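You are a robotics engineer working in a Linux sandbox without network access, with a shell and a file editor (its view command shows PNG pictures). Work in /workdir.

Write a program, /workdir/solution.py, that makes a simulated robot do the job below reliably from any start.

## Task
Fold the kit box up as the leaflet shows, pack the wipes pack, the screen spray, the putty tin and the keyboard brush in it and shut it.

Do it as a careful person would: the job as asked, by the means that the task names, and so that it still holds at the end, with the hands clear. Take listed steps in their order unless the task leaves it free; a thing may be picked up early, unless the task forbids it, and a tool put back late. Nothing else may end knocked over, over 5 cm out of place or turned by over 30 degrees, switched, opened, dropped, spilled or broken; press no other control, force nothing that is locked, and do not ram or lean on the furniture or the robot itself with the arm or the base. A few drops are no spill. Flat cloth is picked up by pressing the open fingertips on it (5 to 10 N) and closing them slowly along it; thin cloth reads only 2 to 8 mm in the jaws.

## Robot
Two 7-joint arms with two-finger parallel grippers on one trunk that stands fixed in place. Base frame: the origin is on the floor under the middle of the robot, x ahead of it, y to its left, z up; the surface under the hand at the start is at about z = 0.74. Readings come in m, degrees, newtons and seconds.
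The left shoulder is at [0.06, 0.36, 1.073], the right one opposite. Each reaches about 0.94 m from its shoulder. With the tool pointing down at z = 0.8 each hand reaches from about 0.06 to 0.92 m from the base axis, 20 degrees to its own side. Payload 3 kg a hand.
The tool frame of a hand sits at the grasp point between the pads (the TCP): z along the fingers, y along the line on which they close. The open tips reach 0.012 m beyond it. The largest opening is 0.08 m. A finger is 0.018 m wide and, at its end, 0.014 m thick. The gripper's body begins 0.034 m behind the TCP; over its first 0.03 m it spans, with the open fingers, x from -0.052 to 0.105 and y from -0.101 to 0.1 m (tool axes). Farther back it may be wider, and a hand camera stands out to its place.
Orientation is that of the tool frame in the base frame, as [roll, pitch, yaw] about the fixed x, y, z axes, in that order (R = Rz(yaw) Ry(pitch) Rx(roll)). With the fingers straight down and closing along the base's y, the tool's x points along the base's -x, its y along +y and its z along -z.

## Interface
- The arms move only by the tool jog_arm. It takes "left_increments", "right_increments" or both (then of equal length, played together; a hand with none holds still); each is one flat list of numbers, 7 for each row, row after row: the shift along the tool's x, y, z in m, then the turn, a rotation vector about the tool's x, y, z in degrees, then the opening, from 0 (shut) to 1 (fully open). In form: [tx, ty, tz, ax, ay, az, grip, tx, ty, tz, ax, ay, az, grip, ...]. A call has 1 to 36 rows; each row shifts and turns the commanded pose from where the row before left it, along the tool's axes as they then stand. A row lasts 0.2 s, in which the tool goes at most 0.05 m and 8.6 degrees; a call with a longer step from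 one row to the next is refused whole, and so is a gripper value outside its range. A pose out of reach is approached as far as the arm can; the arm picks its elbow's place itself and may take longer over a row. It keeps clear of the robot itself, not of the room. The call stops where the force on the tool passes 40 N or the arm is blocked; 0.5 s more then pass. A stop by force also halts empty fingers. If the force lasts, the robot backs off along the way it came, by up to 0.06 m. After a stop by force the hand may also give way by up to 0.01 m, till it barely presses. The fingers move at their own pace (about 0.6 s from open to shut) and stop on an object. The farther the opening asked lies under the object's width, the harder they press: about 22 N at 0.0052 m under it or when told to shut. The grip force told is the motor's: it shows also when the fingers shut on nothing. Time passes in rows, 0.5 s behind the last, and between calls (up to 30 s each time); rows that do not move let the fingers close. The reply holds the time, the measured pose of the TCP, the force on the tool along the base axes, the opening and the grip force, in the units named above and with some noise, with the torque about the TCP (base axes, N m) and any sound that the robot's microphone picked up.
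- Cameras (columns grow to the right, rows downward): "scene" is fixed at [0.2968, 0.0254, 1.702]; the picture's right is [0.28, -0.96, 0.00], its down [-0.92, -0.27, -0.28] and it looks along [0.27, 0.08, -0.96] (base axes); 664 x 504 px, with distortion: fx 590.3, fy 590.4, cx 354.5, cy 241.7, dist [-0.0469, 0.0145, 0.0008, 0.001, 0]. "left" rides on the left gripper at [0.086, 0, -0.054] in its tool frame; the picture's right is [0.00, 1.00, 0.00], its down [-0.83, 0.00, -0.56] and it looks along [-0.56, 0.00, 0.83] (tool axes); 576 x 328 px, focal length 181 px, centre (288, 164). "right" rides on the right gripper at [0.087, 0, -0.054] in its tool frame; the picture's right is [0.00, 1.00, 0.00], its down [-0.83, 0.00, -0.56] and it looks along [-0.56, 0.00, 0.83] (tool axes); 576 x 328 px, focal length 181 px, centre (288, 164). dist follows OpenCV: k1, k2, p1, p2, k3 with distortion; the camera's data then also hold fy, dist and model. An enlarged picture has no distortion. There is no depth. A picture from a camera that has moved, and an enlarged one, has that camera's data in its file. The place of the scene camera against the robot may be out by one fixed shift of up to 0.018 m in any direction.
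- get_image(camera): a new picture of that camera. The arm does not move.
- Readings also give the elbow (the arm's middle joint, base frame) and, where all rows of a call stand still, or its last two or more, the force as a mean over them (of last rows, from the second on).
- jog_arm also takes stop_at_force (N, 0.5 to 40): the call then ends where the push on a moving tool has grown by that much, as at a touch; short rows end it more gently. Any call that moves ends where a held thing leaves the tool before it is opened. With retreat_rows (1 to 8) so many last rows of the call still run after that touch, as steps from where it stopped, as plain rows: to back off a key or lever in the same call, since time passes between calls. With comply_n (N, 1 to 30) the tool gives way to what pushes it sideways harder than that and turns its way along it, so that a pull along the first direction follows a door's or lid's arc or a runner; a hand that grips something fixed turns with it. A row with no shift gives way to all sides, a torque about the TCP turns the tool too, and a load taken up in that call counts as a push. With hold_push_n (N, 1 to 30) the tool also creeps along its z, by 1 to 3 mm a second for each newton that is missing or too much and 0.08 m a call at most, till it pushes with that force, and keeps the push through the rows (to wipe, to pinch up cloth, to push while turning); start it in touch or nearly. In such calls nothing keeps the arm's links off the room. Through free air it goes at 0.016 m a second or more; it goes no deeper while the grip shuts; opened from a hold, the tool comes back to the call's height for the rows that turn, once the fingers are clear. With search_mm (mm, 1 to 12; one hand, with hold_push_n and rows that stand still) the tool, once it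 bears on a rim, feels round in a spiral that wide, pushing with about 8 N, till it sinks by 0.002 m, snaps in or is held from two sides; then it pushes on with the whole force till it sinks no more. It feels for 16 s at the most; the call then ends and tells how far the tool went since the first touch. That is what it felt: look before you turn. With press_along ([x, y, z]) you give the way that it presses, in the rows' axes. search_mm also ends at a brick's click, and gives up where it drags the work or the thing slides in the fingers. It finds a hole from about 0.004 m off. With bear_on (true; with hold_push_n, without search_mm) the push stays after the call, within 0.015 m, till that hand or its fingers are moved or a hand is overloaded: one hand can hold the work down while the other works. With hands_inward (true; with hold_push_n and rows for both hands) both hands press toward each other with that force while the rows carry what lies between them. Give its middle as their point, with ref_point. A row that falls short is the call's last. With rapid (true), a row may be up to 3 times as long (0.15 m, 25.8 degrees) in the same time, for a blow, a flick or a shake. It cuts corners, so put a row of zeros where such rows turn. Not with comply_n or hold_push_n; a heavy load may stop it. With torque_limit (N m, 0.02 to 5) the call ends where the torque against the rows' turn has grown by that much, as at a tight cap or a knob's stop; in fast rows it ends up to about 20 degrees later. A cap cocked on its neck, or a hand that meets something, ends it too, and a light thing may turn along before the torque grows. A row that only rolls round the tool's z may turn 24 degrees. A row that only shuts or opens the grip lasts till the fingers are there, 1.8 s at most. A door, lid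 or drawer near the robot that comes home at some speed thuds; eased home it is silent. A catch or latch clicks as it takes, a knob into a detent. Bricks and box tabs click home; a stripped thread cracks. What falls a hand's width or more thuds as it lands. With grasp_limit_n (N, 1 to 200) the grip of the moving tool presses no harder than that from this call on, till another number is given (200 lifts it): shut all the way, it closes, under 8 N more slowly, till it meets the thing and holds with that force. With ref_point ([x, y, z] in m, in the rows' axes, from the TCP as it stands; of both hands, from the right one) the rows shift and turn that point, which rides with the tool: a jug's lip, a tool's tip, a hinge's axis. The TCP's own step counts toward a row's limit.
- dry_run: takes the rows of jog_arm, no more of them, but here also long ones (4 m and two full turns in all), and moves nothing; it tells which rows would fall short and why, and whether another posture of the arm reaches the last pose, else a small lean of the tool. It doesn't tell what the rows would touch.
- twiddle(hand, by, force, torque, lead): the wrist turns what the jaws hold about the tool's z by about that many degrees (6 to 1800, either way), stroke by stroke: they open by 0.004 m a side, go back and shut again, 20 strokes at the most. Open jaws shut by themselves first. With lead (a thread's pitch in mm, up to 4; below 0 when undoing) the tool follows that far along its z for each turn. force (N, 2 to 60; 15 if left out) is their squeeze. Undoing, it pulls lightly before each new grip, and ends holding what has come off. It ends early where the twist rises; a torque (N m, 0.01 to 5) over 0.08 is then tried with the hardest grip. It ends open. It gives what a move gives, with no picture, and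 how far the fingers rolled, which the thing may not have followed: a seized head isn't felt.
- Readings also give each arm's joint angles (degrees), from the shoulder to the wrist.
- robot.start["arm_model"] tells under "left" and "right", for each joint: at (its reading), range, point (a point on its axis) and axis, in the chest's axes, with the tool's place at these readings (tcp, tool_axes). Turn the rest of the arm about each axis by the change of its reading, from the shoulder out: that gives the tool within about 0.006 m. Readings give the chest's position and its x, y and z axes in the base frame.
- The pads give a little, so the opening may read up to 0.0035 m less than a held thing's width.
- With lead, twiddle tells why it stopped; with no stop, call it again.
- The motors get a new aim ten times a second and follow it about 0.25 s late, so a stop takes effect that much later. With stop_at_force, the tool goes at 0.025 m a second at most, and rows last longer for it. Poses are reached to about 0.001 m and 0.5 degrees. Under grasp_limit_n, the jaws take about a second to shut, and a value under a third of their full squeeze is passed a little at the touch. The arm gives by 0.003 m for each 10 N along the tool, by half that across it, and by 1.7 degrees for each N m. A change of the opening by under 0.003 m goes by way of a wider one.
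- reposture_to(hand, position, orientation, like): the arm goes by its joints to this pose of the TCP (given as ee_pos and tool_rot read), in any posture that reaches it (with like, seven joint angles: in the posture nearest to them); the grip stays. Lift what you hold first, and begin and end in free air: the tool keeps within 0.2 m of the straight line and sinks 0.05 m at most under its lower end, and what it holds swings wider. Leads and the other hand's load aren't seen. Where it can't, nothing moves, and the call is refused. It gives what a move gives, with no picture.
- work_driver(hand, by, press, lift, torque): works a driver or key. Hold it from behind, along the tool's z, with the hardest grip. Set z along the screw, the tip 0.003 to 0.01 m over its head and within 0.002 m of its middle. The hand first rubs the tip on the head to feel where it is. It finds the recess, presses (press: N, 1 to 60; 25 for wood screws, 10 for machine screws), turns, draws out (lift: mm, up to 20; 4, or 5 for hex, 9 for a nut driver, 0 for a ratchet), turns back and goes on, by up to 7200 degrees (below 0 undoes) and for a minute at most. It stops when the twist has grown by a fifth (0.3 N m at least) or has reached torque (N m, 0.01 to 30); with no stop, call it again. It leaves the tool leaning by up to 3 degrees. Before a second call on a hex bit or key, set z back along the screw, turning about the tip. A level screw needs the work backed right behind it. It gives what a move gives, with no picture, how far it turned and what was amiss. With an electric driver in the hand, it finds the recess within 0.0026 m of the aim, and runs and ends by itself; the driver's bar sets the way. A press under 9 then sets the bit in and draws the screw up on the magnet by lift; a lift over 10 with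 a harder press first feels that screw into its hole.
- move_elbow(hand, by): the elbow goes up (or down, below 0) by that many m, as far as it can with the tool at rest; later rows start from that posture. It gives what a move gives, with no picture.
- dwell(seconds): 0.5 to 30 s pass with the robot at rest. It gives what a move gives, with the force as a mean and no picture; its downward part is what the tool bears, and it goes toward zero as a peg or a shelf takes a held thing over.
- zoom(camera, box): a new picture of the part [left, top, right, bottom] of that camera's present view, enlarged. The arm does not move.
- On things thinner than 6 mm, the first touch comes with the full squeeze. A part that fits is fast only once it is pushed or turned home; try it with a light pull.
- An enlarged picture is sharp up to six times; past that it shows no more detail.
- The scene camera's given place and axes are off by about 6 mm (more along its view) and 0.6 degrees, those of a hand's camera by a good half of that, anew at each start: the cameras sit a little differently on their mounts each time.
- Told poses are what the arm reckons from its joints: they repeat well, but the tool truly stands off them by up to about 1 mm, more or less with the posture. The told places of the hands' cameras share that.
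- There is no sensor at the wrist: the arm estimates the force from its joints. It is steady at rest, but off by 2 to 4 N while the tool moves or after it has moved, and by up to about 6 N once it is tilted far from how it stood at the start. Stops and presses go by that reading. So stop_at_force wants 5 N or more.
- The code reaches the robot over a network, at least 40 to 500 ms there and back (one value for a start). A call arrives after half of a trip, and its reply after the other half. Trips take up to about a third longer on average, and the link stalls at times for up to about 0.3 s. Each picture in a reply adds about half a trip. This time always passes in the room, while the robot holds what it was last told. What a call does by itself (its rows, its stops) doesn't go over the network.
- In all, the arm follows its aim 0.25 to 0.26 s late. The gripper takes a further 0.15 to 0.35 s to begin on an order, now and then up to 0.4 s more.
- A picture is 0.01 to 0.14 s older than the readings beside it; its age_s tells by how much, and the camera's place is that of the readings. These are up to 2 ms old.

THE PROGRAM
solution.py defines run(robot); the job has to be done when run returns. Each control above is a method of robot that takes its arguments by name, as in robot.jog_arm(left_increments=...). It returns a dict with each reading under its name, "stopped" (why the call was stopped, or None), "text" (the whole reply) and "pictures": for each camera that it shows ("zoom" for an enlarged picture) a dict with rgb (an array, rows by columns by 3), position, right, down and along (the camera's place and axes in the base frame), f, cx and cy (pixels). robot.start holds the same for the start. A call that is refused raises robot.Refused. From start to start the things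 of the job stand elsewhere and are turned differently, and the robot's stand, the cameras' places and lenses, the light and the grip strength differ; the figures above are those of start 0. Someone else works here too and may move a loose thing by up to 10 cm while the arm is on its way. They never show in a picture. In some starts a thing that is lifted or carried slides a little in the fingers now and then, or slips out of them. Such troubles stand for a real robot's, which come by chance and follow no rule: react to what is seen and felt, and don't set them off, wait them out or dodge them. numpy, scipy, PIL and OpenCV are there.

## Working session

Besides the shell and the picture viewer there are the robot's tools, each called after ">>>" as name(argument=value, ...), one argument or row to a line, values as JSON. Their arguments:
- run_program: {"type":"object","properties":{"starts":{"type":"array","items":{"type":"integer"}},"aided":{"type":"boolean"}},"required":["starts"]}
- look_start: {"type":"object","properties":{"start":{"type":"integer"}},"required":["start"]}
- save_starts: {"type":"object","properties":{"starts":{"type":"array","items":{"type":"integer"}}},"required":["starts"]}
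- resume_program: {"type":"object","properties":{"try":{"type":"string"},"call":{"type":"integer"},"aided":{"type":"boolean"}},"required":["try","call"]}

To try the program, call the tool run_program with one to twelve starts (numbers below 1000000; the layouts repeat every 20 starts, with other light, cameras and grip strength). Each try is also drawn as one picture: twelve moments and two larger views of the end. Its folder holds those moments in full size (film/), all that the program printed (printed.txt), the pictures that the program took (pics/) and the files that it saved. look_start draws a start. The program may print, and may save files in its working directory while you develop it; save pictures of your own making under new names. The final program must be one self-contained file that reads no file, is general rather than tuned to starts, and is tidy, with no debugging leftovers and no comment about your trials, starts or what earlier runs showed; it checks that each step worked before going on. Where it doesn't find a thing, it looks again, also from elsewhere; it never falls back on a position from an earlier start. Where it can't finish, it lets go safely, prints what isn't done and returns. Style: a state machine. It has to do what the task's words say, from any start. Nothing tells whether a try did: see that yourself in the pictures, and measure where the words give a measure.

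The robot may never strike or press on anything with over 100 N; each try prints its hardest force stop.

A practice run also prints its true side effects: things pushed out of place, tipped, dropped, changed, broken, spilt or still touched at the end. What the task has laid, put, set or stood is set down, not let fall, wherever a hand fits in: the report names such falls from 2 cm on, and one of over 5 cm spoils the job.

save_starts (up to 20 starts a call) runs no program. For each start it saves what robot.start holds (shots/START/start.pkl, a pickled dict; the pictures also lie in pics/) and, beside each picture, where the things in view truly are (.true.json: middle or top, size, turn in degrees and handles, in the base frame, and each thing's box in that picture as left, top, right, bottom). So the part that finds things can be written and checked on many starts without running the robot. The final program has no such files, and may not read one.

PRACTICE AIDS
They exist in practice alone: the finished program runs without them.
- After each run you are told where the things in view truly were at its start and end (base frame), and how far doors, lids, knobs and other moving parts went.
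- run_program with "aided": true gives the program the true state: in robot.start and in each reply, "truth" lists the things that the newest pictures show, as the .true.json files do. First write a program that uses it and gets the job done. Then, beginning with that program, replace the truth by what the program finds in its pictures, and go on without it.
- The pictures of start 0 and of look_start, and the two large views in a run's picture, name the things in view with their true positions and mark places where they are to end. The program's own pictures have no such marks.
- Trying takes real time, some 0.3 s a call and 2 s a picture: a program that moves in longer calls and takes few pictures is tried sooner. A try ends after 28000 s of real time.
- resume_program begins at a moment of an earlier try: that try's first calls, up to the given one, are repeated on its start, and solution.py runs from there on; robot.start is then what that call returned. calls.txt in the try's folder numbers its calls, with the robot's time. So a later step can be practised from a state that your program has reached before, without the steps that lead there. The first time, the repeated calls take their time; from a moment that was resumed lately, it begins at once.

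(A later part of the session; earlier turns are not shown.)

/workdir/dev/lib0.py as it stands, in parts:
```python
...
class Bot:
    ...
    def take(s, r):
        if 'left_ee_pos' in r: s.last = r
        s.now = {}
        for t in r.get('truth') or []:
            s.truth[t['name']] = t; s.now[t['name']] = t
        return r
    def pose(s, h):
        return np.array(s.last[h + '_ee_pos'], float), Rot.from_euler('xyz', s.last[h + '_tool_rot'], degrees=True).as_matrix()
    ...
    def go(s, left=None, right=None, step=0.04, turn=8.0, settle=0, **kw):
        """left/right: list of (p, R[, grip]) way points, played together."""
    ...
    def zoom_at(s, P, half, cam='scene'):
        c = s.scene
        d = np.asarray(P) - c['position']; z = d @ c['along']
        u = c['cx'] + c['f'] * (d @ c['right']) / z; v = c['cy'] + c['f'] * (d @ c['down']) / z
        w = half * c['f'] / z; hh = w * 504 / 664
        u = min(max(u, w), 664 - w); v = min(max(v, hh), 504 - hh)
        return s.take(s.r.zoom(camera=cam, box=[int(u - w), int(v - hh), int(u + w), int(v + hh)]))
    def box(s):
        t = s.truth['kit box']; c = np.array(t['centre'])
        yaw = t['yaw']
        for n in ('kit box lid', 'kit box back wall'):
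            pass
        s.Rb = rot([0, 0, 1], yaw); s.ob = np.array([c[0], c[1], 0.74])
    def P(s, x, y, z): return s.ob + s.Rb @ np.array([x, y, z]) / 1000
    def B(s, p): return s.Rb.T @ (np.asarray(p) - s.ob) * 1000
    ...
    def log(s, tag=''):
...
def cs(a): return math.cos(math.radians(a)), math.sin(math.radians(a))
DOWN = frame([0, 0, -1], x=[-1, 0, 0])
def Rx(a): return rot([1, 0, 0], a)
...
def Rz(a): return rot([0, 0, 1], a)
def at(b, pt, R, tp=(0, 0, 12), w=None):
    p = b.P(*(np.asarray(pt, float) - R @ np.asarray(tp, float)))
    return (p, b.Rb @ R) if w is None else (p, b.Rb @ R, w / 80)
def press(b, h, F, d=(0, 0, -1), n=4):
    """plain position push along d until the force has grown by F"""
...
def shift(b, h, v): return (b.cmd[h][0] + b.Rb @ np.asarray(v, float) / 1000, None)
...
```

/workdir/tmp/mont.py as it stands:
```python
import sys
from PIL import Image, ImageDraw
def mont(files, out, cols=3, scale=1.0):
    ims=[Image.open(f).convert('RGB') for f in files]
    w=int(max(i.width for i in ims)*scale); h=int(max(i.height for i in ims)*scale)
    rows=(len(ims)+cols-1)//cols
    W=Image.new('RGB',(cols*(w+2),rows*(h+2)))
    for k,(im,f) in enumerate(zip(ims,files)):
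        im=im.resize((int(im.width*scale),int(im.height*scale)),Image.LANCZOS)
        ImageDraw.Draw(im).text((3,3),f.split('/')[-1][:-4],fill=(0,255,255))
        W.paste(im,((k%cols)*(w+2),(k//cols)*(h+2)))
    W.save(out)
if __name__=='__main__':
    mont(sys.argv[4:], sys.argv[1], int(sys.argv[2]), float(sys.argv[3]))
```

```bash
cd /workdir; tail -4 runs/023_start1/calls.txt; ls runs/023_start1/pics | tail -5; python3 tmp/mont.py tmp/a.png 2 1 $(ls runs/023_start1/pics/*.png | tail -2)
```

```text
46 119.3 s jog_arm
47 122.2 s jog_arm
48 122.5 s get_image
49 123.1 s get_image
067_right.json
067_right.png
068_left.json
068_left.png
```

View /workdir/tmp/a.png

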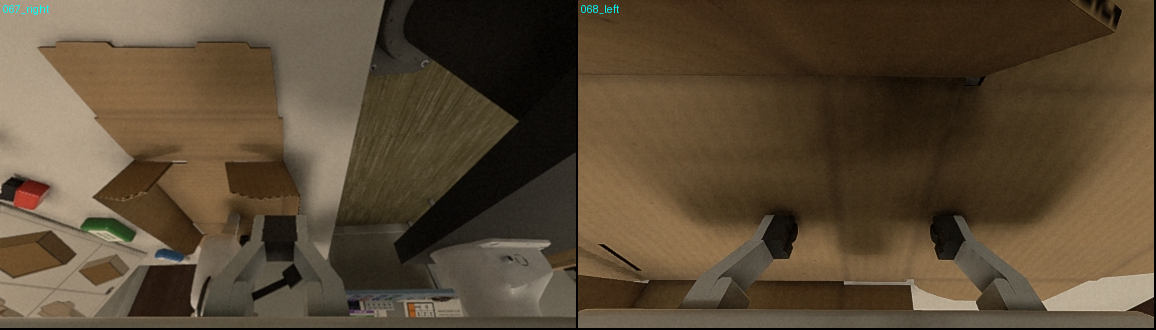

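```bash
cd /workdir; cat >> dev/lib0.py <<'EOF'
def resumed(robot, start=1):
    import pickle
    b = Bot(robot); b.scene = pickle.load(open(f'/workdir/shots/{start}/start.pkl', 'rb'))['pictures']['scene']; b.box(); return b
EOF
cat > dev/e10.py <<'EOF'
def run(robot):
    b = resumed(robot)
    b.zoom_at(b.P(0, -100, 20), 0.10); b.box()
    T0 = Rz(90) @ DOWN; TOE = (-8.6, 0, 12)
    def toe(y, z, beta=0): return at(b, (0, y, z), Rx(beta) @ T0, TOE, 0)
    b.go(right=[toe(-195, 100), toe(-193, 4)], settle=2)
    press(b, 'right', 4); z0 = b.B(b.pose('right')[0])[2] - 12 + 0.2
    b.go(right=toe(-191, z0), step=0.002, settle=2)
    def arc(a, r=102 - 6): return toe(-84 - r * cs(a)[0], z0 + r * cs(a)[1], min(a, 30) / 3)
    b.go(right=arc(0), step=0.002, settle=1); b.log('push')
    b.go(right=[arc(a) for a in (4, 8, 14, 20, 30, 40, 50)], step=0.012, settle=1); b.log('a50')
    b.go(right=[arc(a) for a in (40, 30, 25)] + [arc(22, 112)], step=0.012, settle=1); b.log('rel')
    def face(a, drop=22, r=102):
        y, z = -84 - r * cs(a)[0], r * cs(a)[1]
        return toe(y + 4 + drop * 0.18, max(6, z - drop), 10)
    b.go(right=[toe(-190, 8, 10)] + [face(a) for a in (15, 25, 35, 45, 55, 65, 75)], step=0.012, settle=1); b.log('a75')
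    def roll(a, d=33): return toe(-81 + d * cs(a)[1] - 3 * cs(a)[0], 51 + d * cs(a)[0] + 3 * cs(a)[1] + 4 * min(1, max(0, a) / 90), 15)
    b.go(right=[roll(a) for a in (-10, 10, 30)], step=0.008, settle=1); b.log('r30')
    b.go(right=[roll(a) for a in (45, 60)], step=0.008, settle=1); b.log('r60')
    b.go(right=[roll(a, 36) for a in (75, 90, 100)], step=0.008, settle=1); b.log('r100')
    b.zoom_at(b.P(0, -80, 30), 0.10); robot.get_image(camera='right')
    b.go(left=[shift(b, 'left', (0, 0, 12)), shift(b, 'left', (0, 30, 100)), shift(b, 'left', (0, 120, 130))], step=0.03, settle=1); b.log('Loff')
    b.go(right=[at(b, (0, -50, 50), Rz(90 * (1 - k)) @ DOWN) for k in (0.1, 0.5, 1)], settle=1); b.log('spun')
    def straddle(yB, z, w): return at(b, (0, yB - w / 2, z), DOWN, w=w)
    b.go(right=[straddle(-50, 50, w) for w in (0, 10, 20, 30, 40, 44)], step=0.005, settle=2); b.log('open')
    b.go(right=[straddle(-50, 30, 44)], step=0.005, settle=1); b.log('z30')
    b.go(right=[straddle(-52, 12, 40)], step=0.005, settle=1); b.log('z12')
    b.go(right=[straddle(-76, 12, 10)[:2] + (w / 80,) for w in (32, 24, 16, 8, 0, 0)], step=0.005, settle=3); b.log('shut')
    b.go(right=[(None, None, 0.4)], settle=3); b.go(right=shift(b, 'right', (0, -20, 120)), settle=1); b.log('off')
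    b.zoom_at(b.P(0, -80, 30), 0.10); robot.get_image(camera='right'); b.go(right=[(None, None)]); b.log('end')
EOF
python3 - <<'EOF'
s=open('/workdir/dev/e10.py').read()
s=s.replace("""b.go(right=[straddle(-76, 12, 10)[:2] + (w / 80,) for w in (32, 24, 16, 8, 0, 0)], step=0.005, settle=3)""","""b.go(right=[at(b, (0, -86 + max(w, 10) / 2, 12), DOWN, w=w) for w in (34, 28, 22, 16, 10, 0, 0)], step=0.005, settle=3)""")
open('/workdir/dev/e10.py','w').write(s)
EOF
cat dev/lib0.py dev/e10.py > solution.py
```

```text
(no output)
```

>>> resume_program(
  try="023_start1",
  call=47,
  aided=true,
)

```text
start 1: the program ran to its end; ended at 171 s after 25 calls; force stops 3, the hardest at 46 N; side effects: none; picture: runs/024_start1/film.png
truly, at the start (base frame, m): kit box middle [0.563, 0.041, 0.741], turned -6.0 degrees; wipes pack middle [0.794, 0.116, 0.75], turned 81.0 degrees; kit box inside top [0.563, 0.043, 0.743], turned -6.0 degrees; screen spray middle [0.781, 0.29, 0.75], turned 24.0 degrees; putty tin middle [0.743, -0.104, 0.75], turned -140.0 degrees; keyboard brush middle [0.803, -0.006, 0.749], turned -148.0 degrees; kit box inner wall middle [0.546, -0.122, 0.741], turned to 0.0 degrees (shut 90.0, open 0.0); kit box wall top middle [0.549, -0.095, 0.741], turned to -0.0 degrees (shut 90.0, open 0.0); kit box front wall middle [0.552, -0.067, 0.741], turned to -0.0 degrees (shut 90.0, open 0.0); kit box left front ear middle [0.449, -0.057, 0.741], turned to -0.0 degrees (shut 90.0, open 0.0); kit box lid middle [0.586, 0.252, 0.741], turned to 0.0 degrees (shut 90.0, open 0.0); kit box lid flap middle [0.596, 0.351, 0.741], turned to 0.0 degrees (shut 90.0, open 0.0); kit box right front ear middle [0.655, -0.079, 0.741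], turned to -0.0 degrees (shut 90.0, open 0.0); kit box right lid wing middle [0.679, 0.246, 0.741], turned to 0.0 degrees (shut 90.0, open 0.0); kit box left lid wing middle [0.493, 0.265, 0.741], turned to 0.0 degrees (shut 90.0, open 0.0); kit box back wall middle [0.575, 0.149, 0.741], turned to -0.0 degrees (shut 90.0, open 0.0)
truly, at the end (base frame, m): kit box middle [0.591, 0.101, 0.741], turned -13.0 degrees; wipes pack middle [0.794, 0.116, 0.75], turned 81.0 degrees; kit box inside top [0.591, 0.103, 0.743], turned -13.0 degrees; screen spray middle [0.782, 0.291, 0.75], turned 22.0 degrees; putty tin middle [0.743, -0.104, 0.75], turned -140.0 degrees; keyboard brush middle [0.803, -0.006, 0.749], turned -148.0 degrees; kit box inner wall middle [0.566, -0.004, 0.813], turned to 3.7 degrees (shut 90.0, open 0.0); kit box left back ear middle [0.532, 0.226, 0.765], turned to 0.3 degrees (shut 90.0, open 0.0); kit box wall top middle [0.566, -0.007, 0.786], turned to 34.6 degrees (shut 90.0, open 0.0); kit box back wall middle [0.615, 0.207, 0.742], turned to 0.3 degrees (shut 90.0, open 0.0); kit box left lid wing middle [0.548, 0.332, 0.742], turned to 1.3 degrees (shut 90.0, open 0.0); kit box lid middle [0.639, 0.308, 0.742], turned to -0.4 degrees (shut 90.0, open 0.0); kit box front wall middle [0.569, 0.006, 0.762], turned to 56.7 degrees (shut 90.0, open 0.0); kit box left front ear middle [0.516, 0.031, 0.773], turned to 80.9 degrees (shut 90.0, open 0.0); kit box right front ear middle [0.625, 0.006, 0.771], turned to 81.4 degrees (shut 90.0, open 0.0); kit box right back ear middle [0.697, 0.188, 0.766], turned to -0.9 degrees (shut 90.0, open 0.0)
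truly, parts that move: kit box inner wall turns from 90 (shut) to 0 (open) degrees: 0 at the start, 0 to 15.2 on the way, 3.7 at the end; kit box wall top turns from 90 (shut) to 0 (open) degrees: -0 at the start, -0 to 62.8 on the way, 34.6 at the end; kit box front wall turns from 90 (shut) to 0 (open) degrees: -0 at the start, -0 to 99.4 on the way, 56.7 at the end; kit box left front ear turns from 90 (shut) to 0 (open) degrees: -0 at the start, -0 to 137 on the way, 80.9 at the end; kit box lid turns from 90 (shut) to 0 (open) degrees: 0 at the start, -0.6 to 0 on the way, -0.4 at the end; kit box lid flap turns from 90 (shut) to 0 (open) degrees: 0 at the start, 0 to 0.2 on the way, 0.2 at the end; kit box right front ear turns from 90 (shut) to 0 (open) degrees: -0 at the start, -4.3 to 140.1 on the way, 81.4 at the end; kit box right lid wing turns from 90 (shut) to 0 (open) degrees: 0 at the start, 0 to 1.2 on the way, 1.2 at the end
8.6  92.2] F[ 0.9 -2.   1.4] w0 | fw=94 iw=6 lfe=101 rbe=-1 rfe=104 rs=74 wt=13 box[0.8 2.1 1. ] yaw-6 tilt0
r60 t=147 | L [  1.4 100.2  15.1] F[-0.5  3.6 13.7] w80 | R [  0.  -64.5  83.9] F[ 0.9 -2.   5.1] w0 | fw=97 iw=13 lfe=111 rbe=-1 rfe=117 rs=72 wt=29 box[0.8 2.1 1. ] yaw-6 tilt0
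r100 t=149 | L [  1.4 100.1  15.1] F[ 0.7  3.7 12.6] w80 | R [  0.1 -54.5  71.1] F[-5.5 -3.  23.3] w0 | fw=99 iw=15 lfe=129 ls=73 rbe=-1 rfe=130 rs=72 wt=50 box[0.8 2.1 1. ] yaw-6 tilt0
Loff t=153 | L [ -0.4 219.5 138.7] F[ 0.2 -2.1 -0.2] w80 | R [  0.3 -54.2  70. ] F[-5.  -2.2 21.1] w0 | fw=99 iw=10 lfe=132 llw=1 ls=74 rfe=133 rs=73 wt=57 box[1.8 2.2 1. ] yaw-6 tilt0
spun t=157 | L [ -0.6 219.4 138.9] F[ 1.1 -0.5  0.7] w80 | R [  0.4 -46.7  69.4] F[-2.3 -1.7 14.9] w0 | fw=99 iw=14 lfe=137 llw=1 ls=75 l=-1 rfe=137 rs=76 wt=58 box[19.5  6.1  1. ] yaw-13 tilt0
open t=159 | L [ -0.7 219.5 138.8] F[ 1.1 -0.5  0.8] w80 | R [  1.2 -66.9  68.7] F[ 0.   3.7 12.1] w46 | fw=98 iw=13 lfe=137 llw=1 ls=76 l=-0 rfe=137 rs=76 wt=60 box[20.  10.2  1. ] yaw-13 tilt0
   ! ['stopped in row 5 (right hand): the force on the tool passed its limit at 45 N (the readings are from after the stop); the commanded pose is now the measured one']
z30 t=161 | L [ -0.4 219.5 138.9] F[-0.3 -1.2  0.1] w80 | R [  2.9 -65.2  69.6] F[ 0.8 -0.5  7.7] w44 | fw=97 iw=11 lfe=131 llw=1 ls=76 l=-0 rfe=129 rs=77 wt=61 box[22.7 13.4  1. ] yaw-13 tilt0
   ! ['stopped in row 6 (right hand): the force on the tool passed its limit at 46 N (the readings are from after the stop); the commanded pose is now the measured one']
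z12 t=163 | L [ -0.4 220.  138.7] F[-0.   0.3 -0.6] w80 | R [  4.9 -61.9  70.3] F[ 0.4 -2.7  9.4] w40 | fw=95 iw=11 lfe=123 llw=1 ls=77 l=-0 rfe=120 rs=78 wt=60 box[24.5 15.6  1. ] yaw-13 tilt0
   ! ['stopped in row 6 (right hand): the force on the tool passed its limit at 46 N (the readings are from after the stop); the commanded pose is now the measured one']
shut t=165 | L [ -0.4 219.5 138.6] F[ 0.5 -0.8  1.1] w80 | R [  6.2 -60.4  70.1] F[-0.7 -0.3  7.3] w34 | fw=93 iw=13 lfe=118 llw=1 ls=79 l=-0 rfe=112 rs=81 wt=61 box[26.4 16.9  1. ] yaw-13 tilt0
off t=168 | L [ -0.7 219.5 138.5] F[-1.1 -0.  -0.5] w80 | R [  5.9 -78.9 187.1] F[-0.3  0.6  0.1] w32 | fw=57 iw=4 lfe=81 llw=1 rbe=-1 rfe=81 wt=35 box[29.9 59.5  1. ] yaw-13 tilt0
end t=171 | L [ -0.6 219.5 138.5] F[-1.3 -0.7 -0.5] w80 | R [  5.1 -79.1 187. ] F[0.3 0.1 0.2] w32 | fw=57 iw=4 lfe=81 llw=1 rbe=-1 rfe=81 wt=35 box[29.9 59.5  1. ] yaw-13 tilt0
```

```bash
cd /workdir; head -8 runs/024_start1/printed.txt | cut -c1-230; tail -27 runs/024_start1/calls.txt | tr '\n' ';'; ls runs/024_start1/pics | tail -10; python3 tmp/mont.py tmp/a.png 2 1 $(ls runs/024_start1/pics/*.png | tail -4 | head -2)
```

```text
push t=132 | L [  1.2 100.8  15.1] F[-2.   3.1 14.6] w80 | R [   0.6 -193.4   12.3] F[ -1.  -12.6   3.8] w0 | lfe=70 rbe=-1 rfe=75 rs=75 box[0.8 2.1 1. ] yaw-6 tilt0
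a50 t=136 | L [  1.3 101.2  15.1] F[-1.6  4.  14.7] w80 | R [  -0.  -156.7   84.7] F[ 1.1 -5.   1. ] w0 | fw=35 iw=12 lfe=70 rbe=-1 rfe=75 rs=75 wt=18 box[0.7 3.1 1. ] yaw-6 tilt0
rel t=138 | L [  1.4 100.3  15.1] F[-0.6  3.2 14.9] w80 | R [  -0.2 -197.    53.4] F[-0.5 -0.6  0.4] w0 | fw=14 iw=1 lfe=70 rbe=-1 rfe=75 rs=75 wt=6 box[0.8 2.1 1. ] yaw-6 tilt0
a75 t=142 | L [  1.4 100.2  15.1] F[-0.7  3.9 14.1] w80 | R [  -0.4 -113.    87.1] F[ 0.2 -2.4 -0.8] w0 | fw=70 iw=6 lfe=81 rbe=-1 rfe=83 rs=74 wt=12 box[0.8 2.1 1. ] yaw-6 tilt0
r30 t=145 | L [  1.4 100.2  15.1] F[-0.5  3.9 13.6] w80 | R [  0.  -78.6  92.2] F[ 0.9 -2.   1.4] w0 | fw=94 iw=6 lfe=101 rbe=-1 rfe=104 rs=74 wt=13 box[0.8 2.1 1. ] yaw-6 tilt0
r60 t=147 | L [  1.4 100.2  15.1] F[-0.5  3.6 13.7] w80 | R [  0.  -64.5  83.9] F[ 0.9 -2.   5.1] w0 | fw=97 iw=13 lfe=111 rbe=-1 rfe=117 rs=72 wt=29 box[0.8 2.1 1. ] yaw-6 tilt0
r100 t=149 | L [  1.4 100.1  15.1] F[ 0.7  3.7 12.6] w80 | R [  0.1 -54.5  71.1] F[-5.5 -3.  23.3] w0 | fw=99 iw=15 lfe=129 ls=73 rbe=-1 rfe=130 rs=72 wt=50 box[0.8 2.1 1. ] yaw-6 tilt0
Loff t=153 | L [ -0.4 219.5 138.7] F[ 0.2 -2.1 -0.2] w80 | R [  0.3 -54.2  70. ] F[-5.  -2.2 21.1] w0 | fw=99 iw=10 lfe=132 llw=1 ls=74 rfe=133 rs=73 wt=57 box[1.8 2.2 1. ] yaw-6 tilt0
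46 119.3 s jog_arm;47 122.2 s jog_arm;48 122.5 s zoom;49 125.2 s jog_arm;50 126.9 s jog_arm;51 128.5 s jog_arm;52 130.2 s jog_arm;53 132.4 s jog_arm;54 135.5 s jog_arm;55 138.0 s jog_arm;56 142.4 s jog_arm;57 144.7 s jog_arm;58 146.6 s jog_arm;59 148.6 s jog_arm;60 148.9 s zoom;61 149.7 s get_image;62 152.7 s jog_arm;63 156.6 s jog_arm;64 159.0 s jog_arm;65 160.7 s jog_arm;66 162.6 s jog_arm;67 164.6 s jog_arm;68 166.2 s jog_arm;69 168.2 s jog_arm;70 168.6 s zoom;71 169.2 s get_image;72 171.2 s jog_arm;068_zoom.json
068_zoom.png
083_zoom.json
083_zoom.png
084_right.json
084_right.png
095_zoom.json
095_zoom.png
096_right.json
096_right.png
```

View /workdir/tmp/a.png

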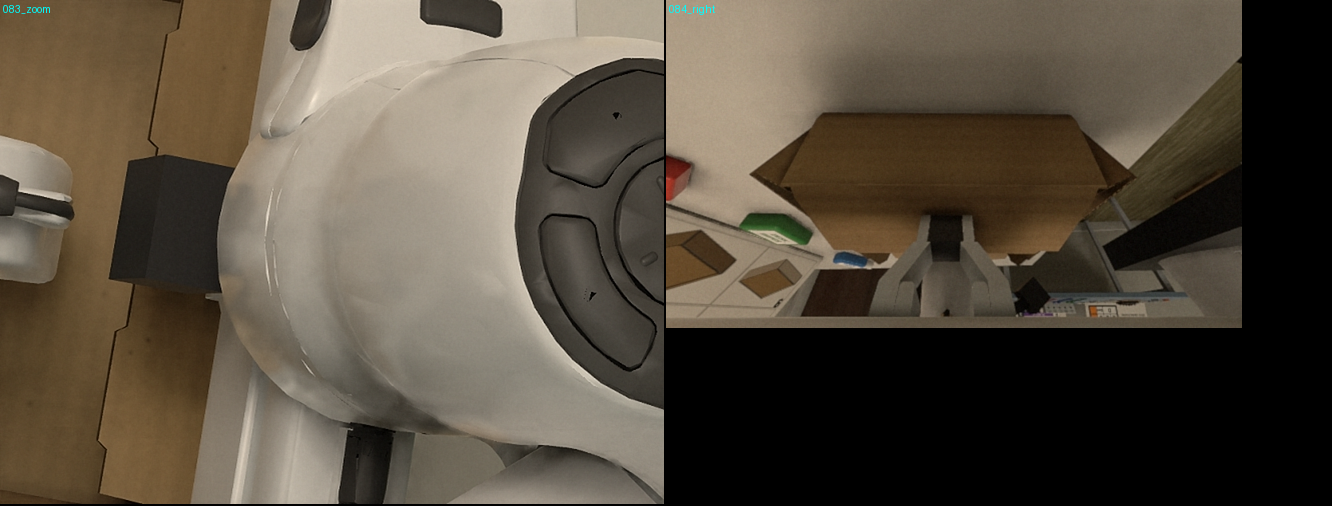

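```bash
cd /workdir; cat > dev/e11.py <<'EOF'
def run(robot):
    b = resumed(robot)
    T0 = Rz(90) @ DOWN; TOE = (-8.6, 0, 12)
    def toe(y, z, beta=0): return at(b, (0, y, z), Rx(beta) @ T0, TOE, 0)
    def chain(a, T, d):
        return np.array([-84 - 49.2 * cs(a)[0] - d * cs(T)[0] - 1.5 * cs(T)[1], 1.5 + 49.2 * cs(a)[1] + d * cs(T)[1] - 1.5 * cs(T)[0]])
    def face(a, T, beta=-18, drop=14):
        e = chain(a, T, 52.5) + drop * np.array([cs(beta)[1], -cs(beta)[0]])
        return toe(e[0] + 2.5, e[1], beta)
    b.go(right=[toe(-200, 40, -18), toe(-195, 18, -18)], settle=1)
    b.go(right=[face(*p) for p in ((14, 21), (20, 35), (24, 50), (26, 65))], step=0.01, settle=1); b.log('T65')
    b.go(right=[face(*p) for p in ((26, 80), (26, 95), (26, 108))], step=0.01, settle=1); b.log('T108')
    def on(a, T, beta): e = chain(a, T, 38.5); return toe(e[0] + 2 * cs(T)[1], e[1] + 1.5 * cs(T)[0], beta)
    b.go(right=[on(45, 118, -10), on(60, 130, 0)], step=0.01, settle=1); b.log('60,130')
    b.go(right=[on(72, 146, 10), on(80, 162, 10)], step=0.008, settle=1); b.log('80,162')
    b.go(left=[shift(b, 'left', (0, 0, 12)), shift(b, 'left', (0, 30, 100)), shift(b, 'left', (0, 120, 130))], step=0.03, settle=1); b.log('Loff')
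    b.go(right=[on(85, 178, 0)], step=0.006, settle=1); b.log('85,178')
    b.go(right=[on(86, 192, 0)], step=0.006, settle=1); b.log('86,192')
    robot.get_image(camera='right')
EOF
cat dev/lib0.py dev/e11.py > solution.py
```

```text
(no output)
```

>>> resume_program(
  try="024_start1",
  call=55,
  aided=true,
)

```text
start 1: the program ran to its end; ended at 155 s after 9 calls; force stops 0; side effects: kit box inner is still touched; picture: runs/025_start1/film.png
truly, at the start (base frame, m): kit box middle [0.563, 0.041, 0.741], turned -6.0 degrees; wipes pack middle [0.794, 0.116, 0.75], turned 81.0 degrees; kit box inside top [0.563, 0.043, 0.743], turned -6.0 degrees; screen spray middle [0.781, 0.29, 0.75], turned 24.0 degrees; putty tin middle [0.743, -0.104, 0.75], turned -140.0 degrees; keyboard brush middle [0.803, -0.006, 0.749], turned -148.0 degrees; kit box inner wall middle [0.546, -0.122, 0.741], turned to 0.0 degrees (shut 90.0, open 0.0); kit box wall top middle [0.549, -0.095, 0.741], turned to -0.0 degrees (shut 90.0, open 0.0); kit box front wall middle [0.552, -0.067, 0.741], turned to -0.0 degrees (shut 90.0, open 0.0); kit box left front ear middle [0.449, -0.057, 0.741], turned to -0.0 degrees (shut 90.0, open 0.0); kit box lid middle [0.586, 0.252, 0.741], turned to 0.0 degrees (shut 90.0, open 0.0); kit box lid flap middle [0.596, 0.351, 0.741], turned to 0.0 degrees (shut 90.0, open 0.0); kit box right front ear middle [0.655, -0.079, 0.741], turned to -0.0 degrees (shut 90.0, open 0.0); kit box right lid wing middle [0.679, 0.246, 0.741], turned to 0.0 degrees (shut 90.0, open 0.0); kit box left lid wing middle [0.493, 0.265, 0.741], turned to 0.0 degrees (shut 90.0, open 0.0); kit box back wall middle [0.575, 0.149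, 0.741], turned to -0.0 degrees (shut 90.0, open 0.0)
truly, at the end (base frame, m): kit box middle [0.557, 0.046, 0.741], turned -6.0 degrees; wipes pack middle [0.794, 0.116, 0.75], turned 81.0 degrees; kit box inside top [0.557, 0.048, 0.743], turned -6.0 degrees; screen spray middle [0.781, 0.29, 0.75], turned 24.0 degrees; putty tin middle [0.743, -0.104, 0.75], turned -140.0 degrees; keyboard brush middle [0.803, -0.006, 0.749], turned -148.0 degrees; kit box inner wall middle [0.55, -0.013, 0.789], turned to 8.9 degrees (shut 90.0, open 0.0); kit box wall top middle [0.547, -0.04, 0.79], turned to 92.8 degrees (shut 90.0, open 0.0); kit box front wall middle [0.547, -0.04, 0.766], turned to 82.9 degrees (shut 90.0, open 0.0); kit box right front ear middle [0.599, -0.031, 0.766], turned to 108.0 degrees (shut 90.0, open 0.0); kit box left side middle [0.479, 0.055, 0.766], turned to 91.8 degrees (shut 90.0, open 0.0); kit box right side middle [0.635, 0.038, 0.766], turned to 91.0 degrees (shut 90.0, open 0.0); kit box lid middle [0.579, 0.257, 0.742], turned to -0.1 degrees (shut 90.0, open 0.0); kit box left lid wing middle [0.487, 0.27, 0.742], turned to 1.3 degrees (shut 90.0, open 0.0); kit box lid flap middle [0.59, 0.355, 0.742], turned to 0.2 degrees (shut 90.0, open 0.0); kit box right lid wing middle [0.673, 0.25, 0.742], turned to 1.1 degrees (shut 90.0, open 0.0)
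truly, parts that move: kit box inner wall turns from 90 (shut) to 0 (open) degrees: 0 at the start, 0 to 14.6 on the way, 8.9 at the end; kit box wall top turns from 90 (shut) to 0 (open) degrees: -0 at the start, -0 to 92.8 on the way, 92.8 at the end; kit box front wall turns from 90 (shut) to 0 (open) degrees: -0 at the start, -0 to 84.3 on the way, 82.9 at the end; kit box left front ear turns from 90 (shut) to 0 (open) degrees: -0 at the start, -0 to 122 on the way, 117.6 at the end; kit box lid turns from 90 (shut) to 0 (open) degrees: 0 at the start, -0.1 to 0 on the way, -0.1 at the end; kit box lid flap turns from 90 (shut) to 0 (open) degrees: 0 at the start, 0 to 0.2 on the way, 0.2 at the end; kit box right front ear turns from 90 (shut) to 0 (open) degrees: -0 at the start, -0 to 114.8 on the way, 108 at the end; kit box right lid wing turns from 90 (shut) to 0 (open) degrees: 0 at the start, 0 to 1.1 on the way, 1.1 at the end
T65 t=143 | L [ 0.5 98.1 15. ] F[-0.3  3.2 13.7] w80 | R [   0.5 -159.5   71.9] F[ 1.1 -5.3  4.3] w0 | fw=24 iw=15 lfe=70 rbe=-1 rfe=75 rs=75 wt=32 box[0. 0. 1.] yaw-6 tilt0
T108 t=145 | L [ 0.5 98.1 15. ] F[-0.5  3.3 13.4] w80 | R [  -0.2 -120.4   74.7] F[ 1.7 -1.8  2.4] w0 | fw=26 iw=11 lfe=70 rbe=-1 rfe=75 rs=75 wt=76 box[0. 0. 1.] yaw-6 tilt0
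60,130 t=147 | L [ 0.6 98.  15. ] F[-0.4  2.7 13.6] w80 | R [  0.  -93.   86.1] F[-0.7 -2.8  2.1] w0 | fw=54 iw=8 lfe=75 rbe=-1 rfe=76 rs=74 wt=73 box[0. 0. 1.] yaw-6 tilt0
80,162 t=149 | L [ 0.6 98.  15. ] F[-0.1  2.7 13.5] w80 | R [ -0.1 -64.5  75.7] F[-0.5 -0.2  7.2] w0 | fw=78 iw=10 lfe=109 rbe=-1 rfe=104 rs=77 wt=74 box[0. 0. 1.] yaw-6 tilt0
Loff t=152 | L [ -1.5 217.4 139.1] F[ 0.6 -0.9 -1.4] w80 | R [ -0.1 -64.5  75.2] F[-0.4  0.9  6.5] w0 | fw=78 iw=10 lfe=109 llw=1 ls=75 rfe=104 rs=77 wt=75 box[0. 0. 1.] yaw-6 tilt0
85,178 t=153 | L [ -1.6 217.5 139.1] F[-0.2 -1.1  0.5] w80 | R [  0.3 -54.9  68.7] F[-0.1  1.8  9.7] w0 | fw=84 iw=12 lfe=122 llw=1 ls=82 rfe=115 rs=84 wt=79 box[ 1.1 -0.9  1. ] yaw-6 tilt0
86,192 t=154 | L [ -1.6 217.1 139.2] F[ 0.7 -0.9  0.2] w80 | R [  0.3 -55.8  62.6] F[-2.   0.6 15.1] w0 | fw=83 iw=9 lfe=118 llw=1 ls=92 rfe=108 rs=91 wt=93 box[ 1.1 -0.9  1. ] yaw-6 tilt0
```

```bash
cd /workdir; cat > dev/e12.py <<'EOF'
def run(robot):
    b = resumed(robot)
    b.take(robot.dwell(seconds=1)); b.log('wait')
    b.go(right=shift(b, 'right', (0, 0, 3)), step=0.003, settle=3); b.log('ease')
    p = b.B(b.pose('right')[0])
    b.go(right=[at(b, (0, -54, 52), Rz(90 * (1 - k)) @ DOWN) for k in (0.1, 0.5, 1)], settle=1); b.log('spun')
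    def straddle(yB, z, w): return at(b, (0, yB - w / 2, z), DOWN, w=w)
    b.go(right=[straddle(-54, 52, w) for w in (10, 20, 30, 40, 44)], step=0.005, settle=2); b.log('open')
    b.go(right=[straddle(-54, 42, 44)], step=0.003, settle=1); b.log('z42')
    b.go(right=[straddle(-54, 28, 44)], step=0.004, settle=1); b.log('z28')
    b.go(right=[straddle(-54, 14, 40)], step=0.005, settle=1); b.log('z14')
    b.go(right=[at(b, (0, -88 + max(w, 10) / 2, 14), DOWN, w=w) for w in (30, 24, 18, 12, 0, 0)], step=0.005, settle=3); b.log('shut')
    b.go(right=[(None, None, 0.4)], settle=3); b.log('opened'); b.go(right=shift(b, 'right', (0, 0, 100)), settle=1); b.log('off')
    robot.get_image(camera='right')
EOF
cat dev/lib0.py dev/e12.py > solution.py
```

```text
(no output)
```

>>> resume_program(
  try="025_start1",
  call=63,
  aided=true,
)

```text
start 1: the program ran to its end; ended at 178 s after 11 calls; force stops 2, the hardest at 47 N; side effects: none; picture: runs/026_start1/film.png
truly, at the start (base frame, m): kit box middle [0.563, 0.041, 0.741], turned -6.0 degrees; wipes pack middle [0.794, 0.116, 0.75], turned 81.0 degrees; kit box inside top [0.563, 0.043, 0.743], turned -6.0 degrees; screen spray middle [0.781, 0.29, 0.75], turned 24.0 degrees; putty tin middle [0.743, -0.104, 0.75], turned -140.0 degrees; keyboard brush middle [0.803, -0.006, 0.749], turned -148.0 degrees; kit box inner wall middle [0.546, -0.122, 0.741], turned to 0.0 degrees (shut 90.0, open 0.0); kit box wall top middle [0.549, -0.095, 0.741], turned to -0.0 degrees (shut 90.0, open 0.0); kit box front wall middle [0.552, -0.067, 0.741], turned to -0.0 degrees (shut 90.0, open 0.0); kit box left front ear middle [0.449, -0.057, 0.741], turned to -0.0 degrees (shut 90.0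, open 0.0); kit box lid middle [0.586, 0.252, 0.741], turned to 0.0 degrees (shut 90.0, open 0.0); kit box lid flap middle [0.596, 0.351, 0.741], turned to 0.0 degrees (shut 90.0, open 0.0); kit box right front ear middle [0.655, -0.079, 0.741], turned to -0.0 degrees (shut 90.0, open 0.0); kit box right lid wing middle [0.679, 0.246, 0.741], turned to 0.0 degrees (shut 90.0, open 0.0); kit box left lid wing middle [0.493, 0.265, 0.741], turned to 0.0 degrees (shut 90.0, open 0.0); kit box back wall middle [0.575, 0.149, 0.741], turned to -0.0 degrees (shut 90.0, open 0.0)
truly, at the end (base frame, m): kit box middle [0.538, -0.031, 0.741], turned -6.0 degrees; wipes pack middle [0.794, 0.116, 0.75], turned 81.0 degrees; kit box inside top [0.539, -0.03, 0.743], turned -6.0 degrees; screen spray middle [0.781, 0.29, 0.75], turned 24.0 degrees; putty tin middle [0.743, -0.104, 0.75], turned -140.0 degrees; keyboard brush middle [0.803, -0.006, 0.749], turned -148.0 degrees; kit box inner wall middle [0.527, -0.131, 0.803], turned to 25.2 degrees (shut 90.0, open 0.0); kit box right side middle [0.621, -0.041, 0.766], turned to 80.1 degrees (shut 90.0, open 0.0); kit box right front ear middle [0.583, -0.123, 0.771], turned to 78.3 degrees (shut 90.0, open 0.0); kit box left side middle [0.453, -0.022, 0.765], turned to 74.6 degrees (shut 90.0, open 0.0); kit box wall top middle [0.525, -0.147, 0.781], turned to 56.2 degrees (shut 90.0, open 0.0); kit box lid flap middle [0.573, 0.278, 0.742], turned to 0.2 degrees (shut 90.0, open 0.0); kit box front wall middle [0.527, -0.131, 0.76], turned to 47.8 degrees (shut 90.0, open 0.0); kit box left front ear middle [0.47, -0.113, 0.773], turned to 73.8 degrees (shut 90.0, open 0.0); kit box lid middle [0.562, 0.18, 0.742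], turned to -0.6 degrees (shut 90.0, open 0.0); kit box right back ear middle [0.634, 0.067, 0.766], turned to -0.9 degrees (shut 90.0, open 0.0)
truly, parts that move: kit box inner wall turns from 90 (shut) to 0 (open) degrees: 0 at the start, 0 to 34.1 on the way, 25.2 at the end; kit box wall top turns from 90 (shut) to 0 (open) degrees: -0 at the start, -0 to 95.5 on the way, 56.2 at the end; kit box front wall turns from 90 (shut) to 0 (open) degrees: -0 at the start, -0 to 84.3 on the way, 47.8 at the end; kit box left front ear turns from 90 (shut) to 0 (open) degrees: -0 at the start, -0 to 122 on the way, 73.8 at the end; kit box lid turns from 90 (shut) to 0 (open) degrees: 0 at the start, -0.6 to 0 on the way, -0.6 at the end; kit box lid flap turns from 90 (shut) to 0 (open) degrees: 0 at the start, 0 to 0.2 on the way, 0.2 at the end; kit box right front ear turns from 90 (shut) to 0 (open) degrees: -0 at the start, -0 to 114.8 on the way, 78.3 at the end; kit box right lid wing turns from 90 (shut) to 0 (open) degrees: 0 at the start, 0 to 0 on the way, 0 at the end
wait t=156 | L [ -2.9 218.2 139.2] F[ 0.9 -0.5  0.4] w80 | R [ -0.5 -54.9  62.3] F[-2.   0.4 15.4] w0 | fw=83 iw=9 lfe=118 llw=1 ls=92 rfe=108 rs=91 wt=93 box[0. 0. 1.] yaw-6 tilt0
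ease t=158 | L [ -2.7 218.2 139.1] F[ 1.  -0.7  1. ] w80 | R [ -0.4 -55.1  62.4] F[0.2 0.7 9.9] w0 | fw=83 iw=8 lfe=117 llw=1 ls=92 rfe=108 rs=91 wt=93 box[0. 0. 1.] yaw-6 tilt0
spun t=162 | L [ -2.7 218.2 139.1] F[-0.  -0.6  0.5] w80 | R [  1.9 -55.1  62.3] F[ 3.9 -0.8 12.5] w0 | fw=81 iw=7 lfe=112 llw=1 ls=92 l=-1 rfe=103 rs=91 wt=96 box[-7.1  0.3  1. ] yaw-9 tilt0
open t=164 | L [ -2.8 218.3 139.1] F[-0.  -0.6  0.3] w80 | R [ -0.4 -74.5  62.4] F[-1.5  5.  14.5] w43 | fw=79 iw=9 lfe=108 ls=91 l=-0 rfe=100 rs=90 wt=95 box[ -8.9 -40.1   1. ] yaw-9 tilt0
z42 t=166 | L [ -3.1 218.4 139.3] F[ 0.6 -0.8  0.7] w80 | R [ -0.3 -74.   60.8] F[-3.3  4.8 27.8] w43 | fw=79 iw=14 lfe=108 ls=92 l=-0 rfe=100 rs=91 wt=92 box[ -8.9 -40.1   1. ] yaw-9 tilt0
   ! ['stopped in row 3 (right hand): the force on the tool passed its limit at 45 N (the readings are from after the stop); the commanded pose is now the measured one']
z28 t=167 | L [ -2.7 218.2 139.2] F[-0.4  0.5  0. ] w80 | R [  0.5 -72.5  62. ] F[-0.4 -0.3  7.6] w44 | fw=78 iw=10 lfe=98 ls=90 l=-0 rfe=89 rs=90 wt=94 box[ -8.1 -38.1   1. ] yaw-9 tilt0
   ! ['stopped in row 7 (right hand): the force on the tool passed its limit at 47 N (the readings are from after the stop); the commanded pose is now the measured one']
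z14 t=169 | L [ -2.6 218.3 139.1] F[-1.  -1.1  0.4] w80 | R [  1.9 -67.9  59.4] F[-0.6 -0.1  5.8] w58 | fw=81 iw=23 lfe=93 ls=90 l=-0 rfe=89 rs=89 wt=85 box[ -7.4 -44.    1. ] yaw-9 tilt0
shut t=173 | L [ -2.6 218.3 139. ] F[ 0.3 -0.3  0.2] w80 | R [ -0.7 -83.4  22.7] F[0.1 1.1 1.6] w0 | fw=73 iw=32 lfe=87 ls=86 rbe=-1 rfe=87 rs=86 wt=71 box[ -8.5 -72.3   1. ] yaw-9 tilt0
opened t=175 | L [ -2.6 218.2 139. ] F[ 0.2 -0.7 -0.4] w80 | R [ -0.6 -83.7  23.2] F[0.7 1.  2. ] w32 | fw=72 iw=34 lfe=87 ls=86 rbe=-1 rfe=87 rs=86 wt=70 box[ -9.9 -78.5   1. ] yaw-6 tilt0
off t=178 | L [ -2.6 218.2 139. ] F[-0.1 -1.7  0.3] w80 | R [ -0.5 -84.3 122.3] F[2. 0. 0.] w32 | fw=48 iw=25 lfe=74 ls=75 l=-1 rbe=-1 rfe=78 rs=80 wt=56 box[-10.8 -78.6   1. ] yaw-6 tilt0
```

```bash
cd /workdir; sed -n 27,36p runs/023_start1/calls.txt | tr '\n' ';'; cat > dev/e13.py <<'EOF'
def run(robot):
    b = resumed(robot)
    b.zoom_at(b.P(0, -80, 20), 0.10); b.box()
    TR = Rx(15) @ Rz(90) @ DOWN; XL = 42
    b.go(left=[at(b, (-130, 30, 130), DOWN, w=80), at(b, (XL, 100, 100), DOWN), at(b, (XL, 100, 6), DOWN)], right=[at(b, (130, -50, 130), Rz(180) @ DOWN, w=0), at(b, (120, -170, 100), TR)], settle=1)
    press(b, 'left', 20); b.box()
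    for sg, name in ((1, 'right'), (-1, 'left')):
        def ear(ph, extra=0, z=25):
            c, s = cs(ph); off = 17 * abs(c) + 8.6 * abs(s) + 1.5 + extra
            return at(b, (sg * (78.8 + 30 * cs(77)[0] - 36 * s + off * c), -80.7 - 36 * c - off * s, z), TR)
        b.go(right=[ear(-10, 12, 90), ear(-10, 12)], settle=0)
        b.go(right=[ear(p) for p in (0, 20, 40, 60, 80, 100, 115)], step=0.015, settle=1); b.log('e115')
        b.go(right=[ear(p) for p in (100, 80, 60, 40)] + [ear(35, 10, 90)], step=0.02); b.log('rel')
    T0 = Rz(90) @ DOWN; TOE = (-8.6, 0, 12)
    def toe(y, z, beta=0): return at(b, (0, y, z), Rx(beta) @ T0, TOE, 0)
    b.go(right=[toe(-195, 100), toe(-193, 4)], settle=2)
    press(b, 'right', 4); z0 = b.B(b.pose('right')[0])[2] - 12 + 0.2
    b.go(right=toe(-191, z0), step=0.002, settle=2)
    def arc(a, r=102 - 6): return toe(-84 - r * cs(a)[0], z0 + r * cs(a)[1], min(a, 30) / 3)
    b.go(right=arc(0), step=0.002, settle=1)
    b.go(right=[arc(a) for a in (4, 8, 14, 20, 30, 40, 50)], step=0.012, settle=1); b.log('a50')
    b.go(right=[arc(a) for a in (40, 30, 25)] + [arc(22, 112)], step=0.012, settle=1); b.log('rel')
    W = 30; XR = -40
    def B(y, z, w=W): return at(b, (XR, y, z), DOWN, (0, w / 2 + 14.3, 12), w)
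    def chain(a, T, d):
        return np.array([-84 - 49.2 * cs(a)[0] - d * cs(T)[0] - 1.5 * cs(T)[1], 1.5 + 49.2 * cs(a)[1] + d * cs(T)[1] - 1.5 * cs(T)[0]])
    def face(a, T, beta=-18, drop=14):
        e = chain(a, T, 55) + drop * np.array([cs(beta)[1], -cs(beta)[0]])
        return B(e[0] + 2.5, e[1])
    b.go(right=[B(-205, 45), B(-198, 18)], settle=1)
    b.go(right=[face(*p) for p in ((14, 21), (20, 35), (24, 50), (26, 65), (26, 80), (26, 95), (26, 108))], step=0.01, settle=1); b.log('T108')
    def on(a, T): e = chain(a, T, 41); return B(e[0] + 2 * cs(T)[1], e[1] + 1.5 * cs(T)[0])
    b.go(right=[on(45, 118), on(60, 130), on(72, 146), on(80, 162)], step=0.01, settle=1); b.log('80,162')
    b.go(right=[on(86, 172), on(92, 180)], step=0.005, settle=1); b.log('92,180')
    def straddle(yA, z, w): return at(b, (XR, yA + w / 2, z), DOWN, w=w)
    b.go(right=[straddle(-87, 46, 30)], step=0.003, settle=1); b.log('z46')
    b.go(right=[straddle(-83, 38, 30)], step=0.003, settle=1); b.log('z38')
    b.go(right=[straddle(-83, 25, 28), straddle(-83, 14, 24)], step=0.005, settle=1); b.log('z14')
    b.go(right=[straddle(-84, 14, w) for w in (18, 12)] + [(None, None, 0)], step=0.005, settle=3); b.log('shut')
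    b.go(right=[(None, None, 0.3)], settle=3); b.log('opened'); b.go(right=shift(b, 'right', (0, 0, 100)), settle=1); b.log('off')
    robot.get_image(camera='right')
EOF
cat dev/lib0.py dev/e13.py > solution.py
```

```text
27 73.7 s jog_arm;28 75.6 s jog_arm;29 79.4 s jog_arm;30 81.1 s jog_arm;31 82.4 s jog_arm;32 83.7 s jog_arm;33 88.5 s dwell;34 91.3 s jog_arm;35 96.0 s jog_arm;36 97.8 s jog_arm;
```

>>> resume_program(
  try="023_start1",
  call=34,
  aided=true,
)

```text
start 1: the program ran to its end; ended at 158 s after 30 calls; force stops 1, the hardest at 47 N; side effects: kit box is still touched; kit box inner is still touched; kit box lid is still touched; picture: runs/027_start1/film.png
truly, at the start (base frame, m): kit box middle [0.563, 0.041, 0.741], turned -6.0 degrees; wipes pack middle [0.794, 0.116, 0.75], turned 81.0 degrees; kit box inside top [0.563, 0.043, 0.743], turned -6.0 degrees; screen spray middle [0.781, 0.29, 0.75], turned 24.0 degrees; putty tin middle [0.743, -0.104, 0.75], turned -140.0 degrees; keyboard brush middle [0.803, -0.006, 0.749], turned -148.0 degrees; kit box inner wall middle [0.546, -0.122, 0.741], turned to 0.0 degrees (shut 90.0, open 0.0); kit box wall top middle [0.549, -0.095, 0.741], turned to -0.0 degrees (shut 90.0, open 0.0); kit box front wall middle [0.552, -0.067, 0.741], turned to -0.0 degrees (shut 90.0, open 0.0); kit box left front ear middle [0.449, -0.057, 0.741], turned to -0.0 degrees (shut 90.0, open 0.0); kit box lid middle [0.586, 0.252, 0.741], turned to 0.0 degrees (shut 90.0, open 0.0); kit box lid flap middle [0.596, 0.351, 0.741], turned to 0.0 degrees (shut 90.0, open 0.0); kit box right front ear middle [0.655, -0.079, 0.741], turned to -0.0 degrees (shut 90.0, open 0.0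); kit box right lid wing middle [0.679, 0.246, 0.741], turned to 0.0 degrees (shut 90.0, open 0.0); kit box left lid wing middle [0.493, 0.265, 0.741], turned to 0.0 degrees (shut 90.0, open 0.0); kit box back wall middle [0.575, 0.149, 0.741], turned to -0.0 degrees (shut 90.0, open 0.0)
truly, at the end (base frame, m): kit box middle [0.557, 0.043, 0.741], turned -6.0 degrees; wipes pack middle [0.794, 0.116, 0.75], turned 81.0 degrees; kit box inside top [0.557, 0.044, 0.743], turned -6.0 degrees; screen spray middle [0.781, 0.29, 0.75], turned 24.0 degrees; putty tin middle [0.743, -0.104, 0.75], turned -140.0 degrees; keyboard brush middle [0.803, -0.006, 0.749], turned -148.0 degrees; kit box right back ear middle [0.65, 0.142, 0.766], turned to -0.8 degrees (shut 90.0, open 0.0); kit box back wall middle [0.567, 0.151, 0.741], turned to 0.0 degrees (shut 90.0, open 0.0); kit box inner wall middle [0.549, -0.032, 0.798], turned to 39.1 degrees (shut 90.0, open 0.0); kit box left front ear middle [0.495, -0.035, 0.77], turned to 84.7 degrees (shut 90.0, open 0.0); kit box wall top middle [0.547, -0.058, 0.79], turned to 59.0 degrees (shut 90.0, open 0.0); kit box front wall middle [0.548, -0.05, 0.764], turned to 67.5 degrees (shut 90.0, open 0.0); kit box left side middle [0.474, 0.051, 0.766], turned to 81.2 degrees (shut 90.0, open 0.0); kit box right front ear middle [0.602, -0.046, 0.77], turned to 84.7 degrees (shut 90.0, open 0.0); kit box right side middle [0.639, 0.035, 0.766], turned to 81.2 degrees (shut 90.0, open 0.0); kit box lid middle [0.577, 0.254, 0.741], turned to -0.0 degrees (shut 90.0, open 0.0)
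truly, parts that move: kit box inner wall turns from 90 (shut) to 0 (open) degrees: 0 at the start, 0 to 66.6 on the way, 39.1 at the end; kit box wall top turns from 90 (shut) to 0 (open) degrees: -0 at the start, -0 to 93.8 on the way, 59 at the end; kit box front wall turns from 90 (shut) to 0 (open) degrees: -0 at the start, -0 to 90.7 on the way, 67.5 at the end; kit box left front ear turns from 90 (shut) to 0 (open) degrees: -0 at the start, -0 to 127.7 on the way, 84.7 at the end; kit box lid turns from 90 (shut) to 0 (open) degrees: 0 at the start, -0.5 to 0 on the way, -0 at the end; kit box lid flap turns from 90 (shut) to 0 (open) degrees: 0 at the start, 0 to 0 on the way, 0 at the end; kit box right front ear turns from 90 (shut) to 0 (open) degrees: -0 at the start, -4.3 to 120.9 on the way, 84.7 at the end; kit box right lid wing turns from 90 (shut) to 0 (open) degrees: 0 at the start, 0 to 1.2 on the way, 1.1 at the end
4 102.   15.1] F[-1.5  5.2 15.9] w80 | R [  -0.  -157.6   85.1] F[ 1.3 -3.6  2. ] w0 | fw=37 iw=12 lfe=62 rbe=-1 rfe=65 rlw=1 rs=73 wt=14 box[1.7 3.2 1. ] yaw-6 tilt0
rel t=134 | L [ 43.4 101.8  15.1] F[-1.5  4.1 16.2] w80 | R [  -0.2 -198.    53.6] F[ 0.3  1.1 -1. ] w0 | fw=14 iw=1 lfe=59 rbe=-1 rfe=61 rlw=1 rs=73 wt=2 box[1.8 2.2 1. ] yaw-6 tilt0
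T108 t=141 | L [ 43.6 101.3  14.9] F[-0.7  4.6 15.6] w80 | R [ -39.7 -144.7   76. ] F[ 0.6 -2.2  3. ] w30 | fw=24 iw=15 lfe=59 rbe=-1 rfe=61 rlw=1 rs=73 wt=69 box[1.8 2.2 1. ] yaw-6 tilt0
80,162 t=144 | L [ 43.6 101.2  14.9] F[-0.1  3.6 15.2] w80 | R [-39.1 -81.1  79.5] F[0.9 0.4 8.7] w30 | fw=79 iw=14 lfe=106 ls=71 rbe=-1 rfe=105 rs=72 wt=66 box[1.8 2.2 1. ] yaw-6 tilt0
   ! ['right hand out of reach, approached as far as the arm can: row 4 (row 4: the arm would meet the other arm; short by 0.004 m and 0.0 degrees)']
92,180 t=146 | L [ 43.6 101.2  14.9] F[-0.2  3.6 15.1] w80 | R [-39.3 -71.9  73. ] F[ 1.   1.7 10.3] w31 | fw=87 iw=15 lfe=120 ls=76 rbe=-1 rfe=119 rs=76 wt=67 box[1.8 2.2 1. ] yaw-6 tilt0
z46 t=147 | L [ 43.6 101.1  14.9] F[-0.1  3.4 15.1] w80 | R [-39.3 -71.3  70.7] F[-0.1  3.8 14.3] w31 | fw=88 iw=16 lfe=123 ls=77 rbe=-1 rfe=121 rs=78 wt=68 box[1.8 2.2 1. ] yaw-6 tilt0
z38 t=149 | L [ 43.6 101.   14.9] F[ 0.4  3.5 14.6] w80 | R [-39.1 -68.4  62.8] F[-0.7  2.2 15.8] w31 | fw=90 iw=14 lfe=128 ls=90 rbe=-1 rfe=121 rs=90 wt=80 box[1.8 2.2 1. ] yaw-6 tilt0
   ! ['stopped in row 5 (right hand): the force on the tool passed its limit at 47 N (the readings are from after the stop); the commanded pose is now the measured one']
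z14 t=150 | L [ 44.5 101.3  15.2] F[ 0.8 -0.7  3.2] w80 | R [-38.  -66.8  63.7] F[ 1.9 -2.3  5.7] w44 | fw=91 iw=13 lfe=103 ls=88 rbe=-1 rfe=95 rs=88 wt=78 box[3.1 8.4 1. ] yaw-7 tilt0
shut t=154 | L [ 43.8 101.   15. ] F[-0.2 -1.7  2.6] w80 | R [-39.5 -73.4  30.8] F[-0.   5.1 14.7] w20 | fw=89 iw=67 lfe=90 ls=90 rbe=-1 rfe=90 rs=90 wt=94 box[2.8 2.3 1. ] yaw-6 tilt0
opened t=156 | L [ 44.2 101.   15. ] F[ 1.1 -0.9  2.4] w80 | R [-39.4 -73.3  31.2] F[-0.2  0.2  2.3] w24 | fw=88 iw=66 lfe=90 ls=89 rbe=-1 rfe=90 rs=89 wt=90 box[2.9 1.3 1. ] yaw-6 tilt0
   ! ['right hand out of reach, approached as far as the arm can: row 2 (row 2: the arm would meet the other arm; short by 0.013 m and 0.0 degrees)']
off t=158 | L [ 43.8 101.3  15. ] F[ 0.1 -1.4  4.2] w80 | R [-40.3 -78.7  78.2] F[-0.1  0.3  1.8] w24 | fw=68 iw=39 lfe=85 ls=81 rbe=-1 rfe=85 rs=81 wt=59 box[ 2.2 -1.8  1. ] yaw-6 tilt0
```

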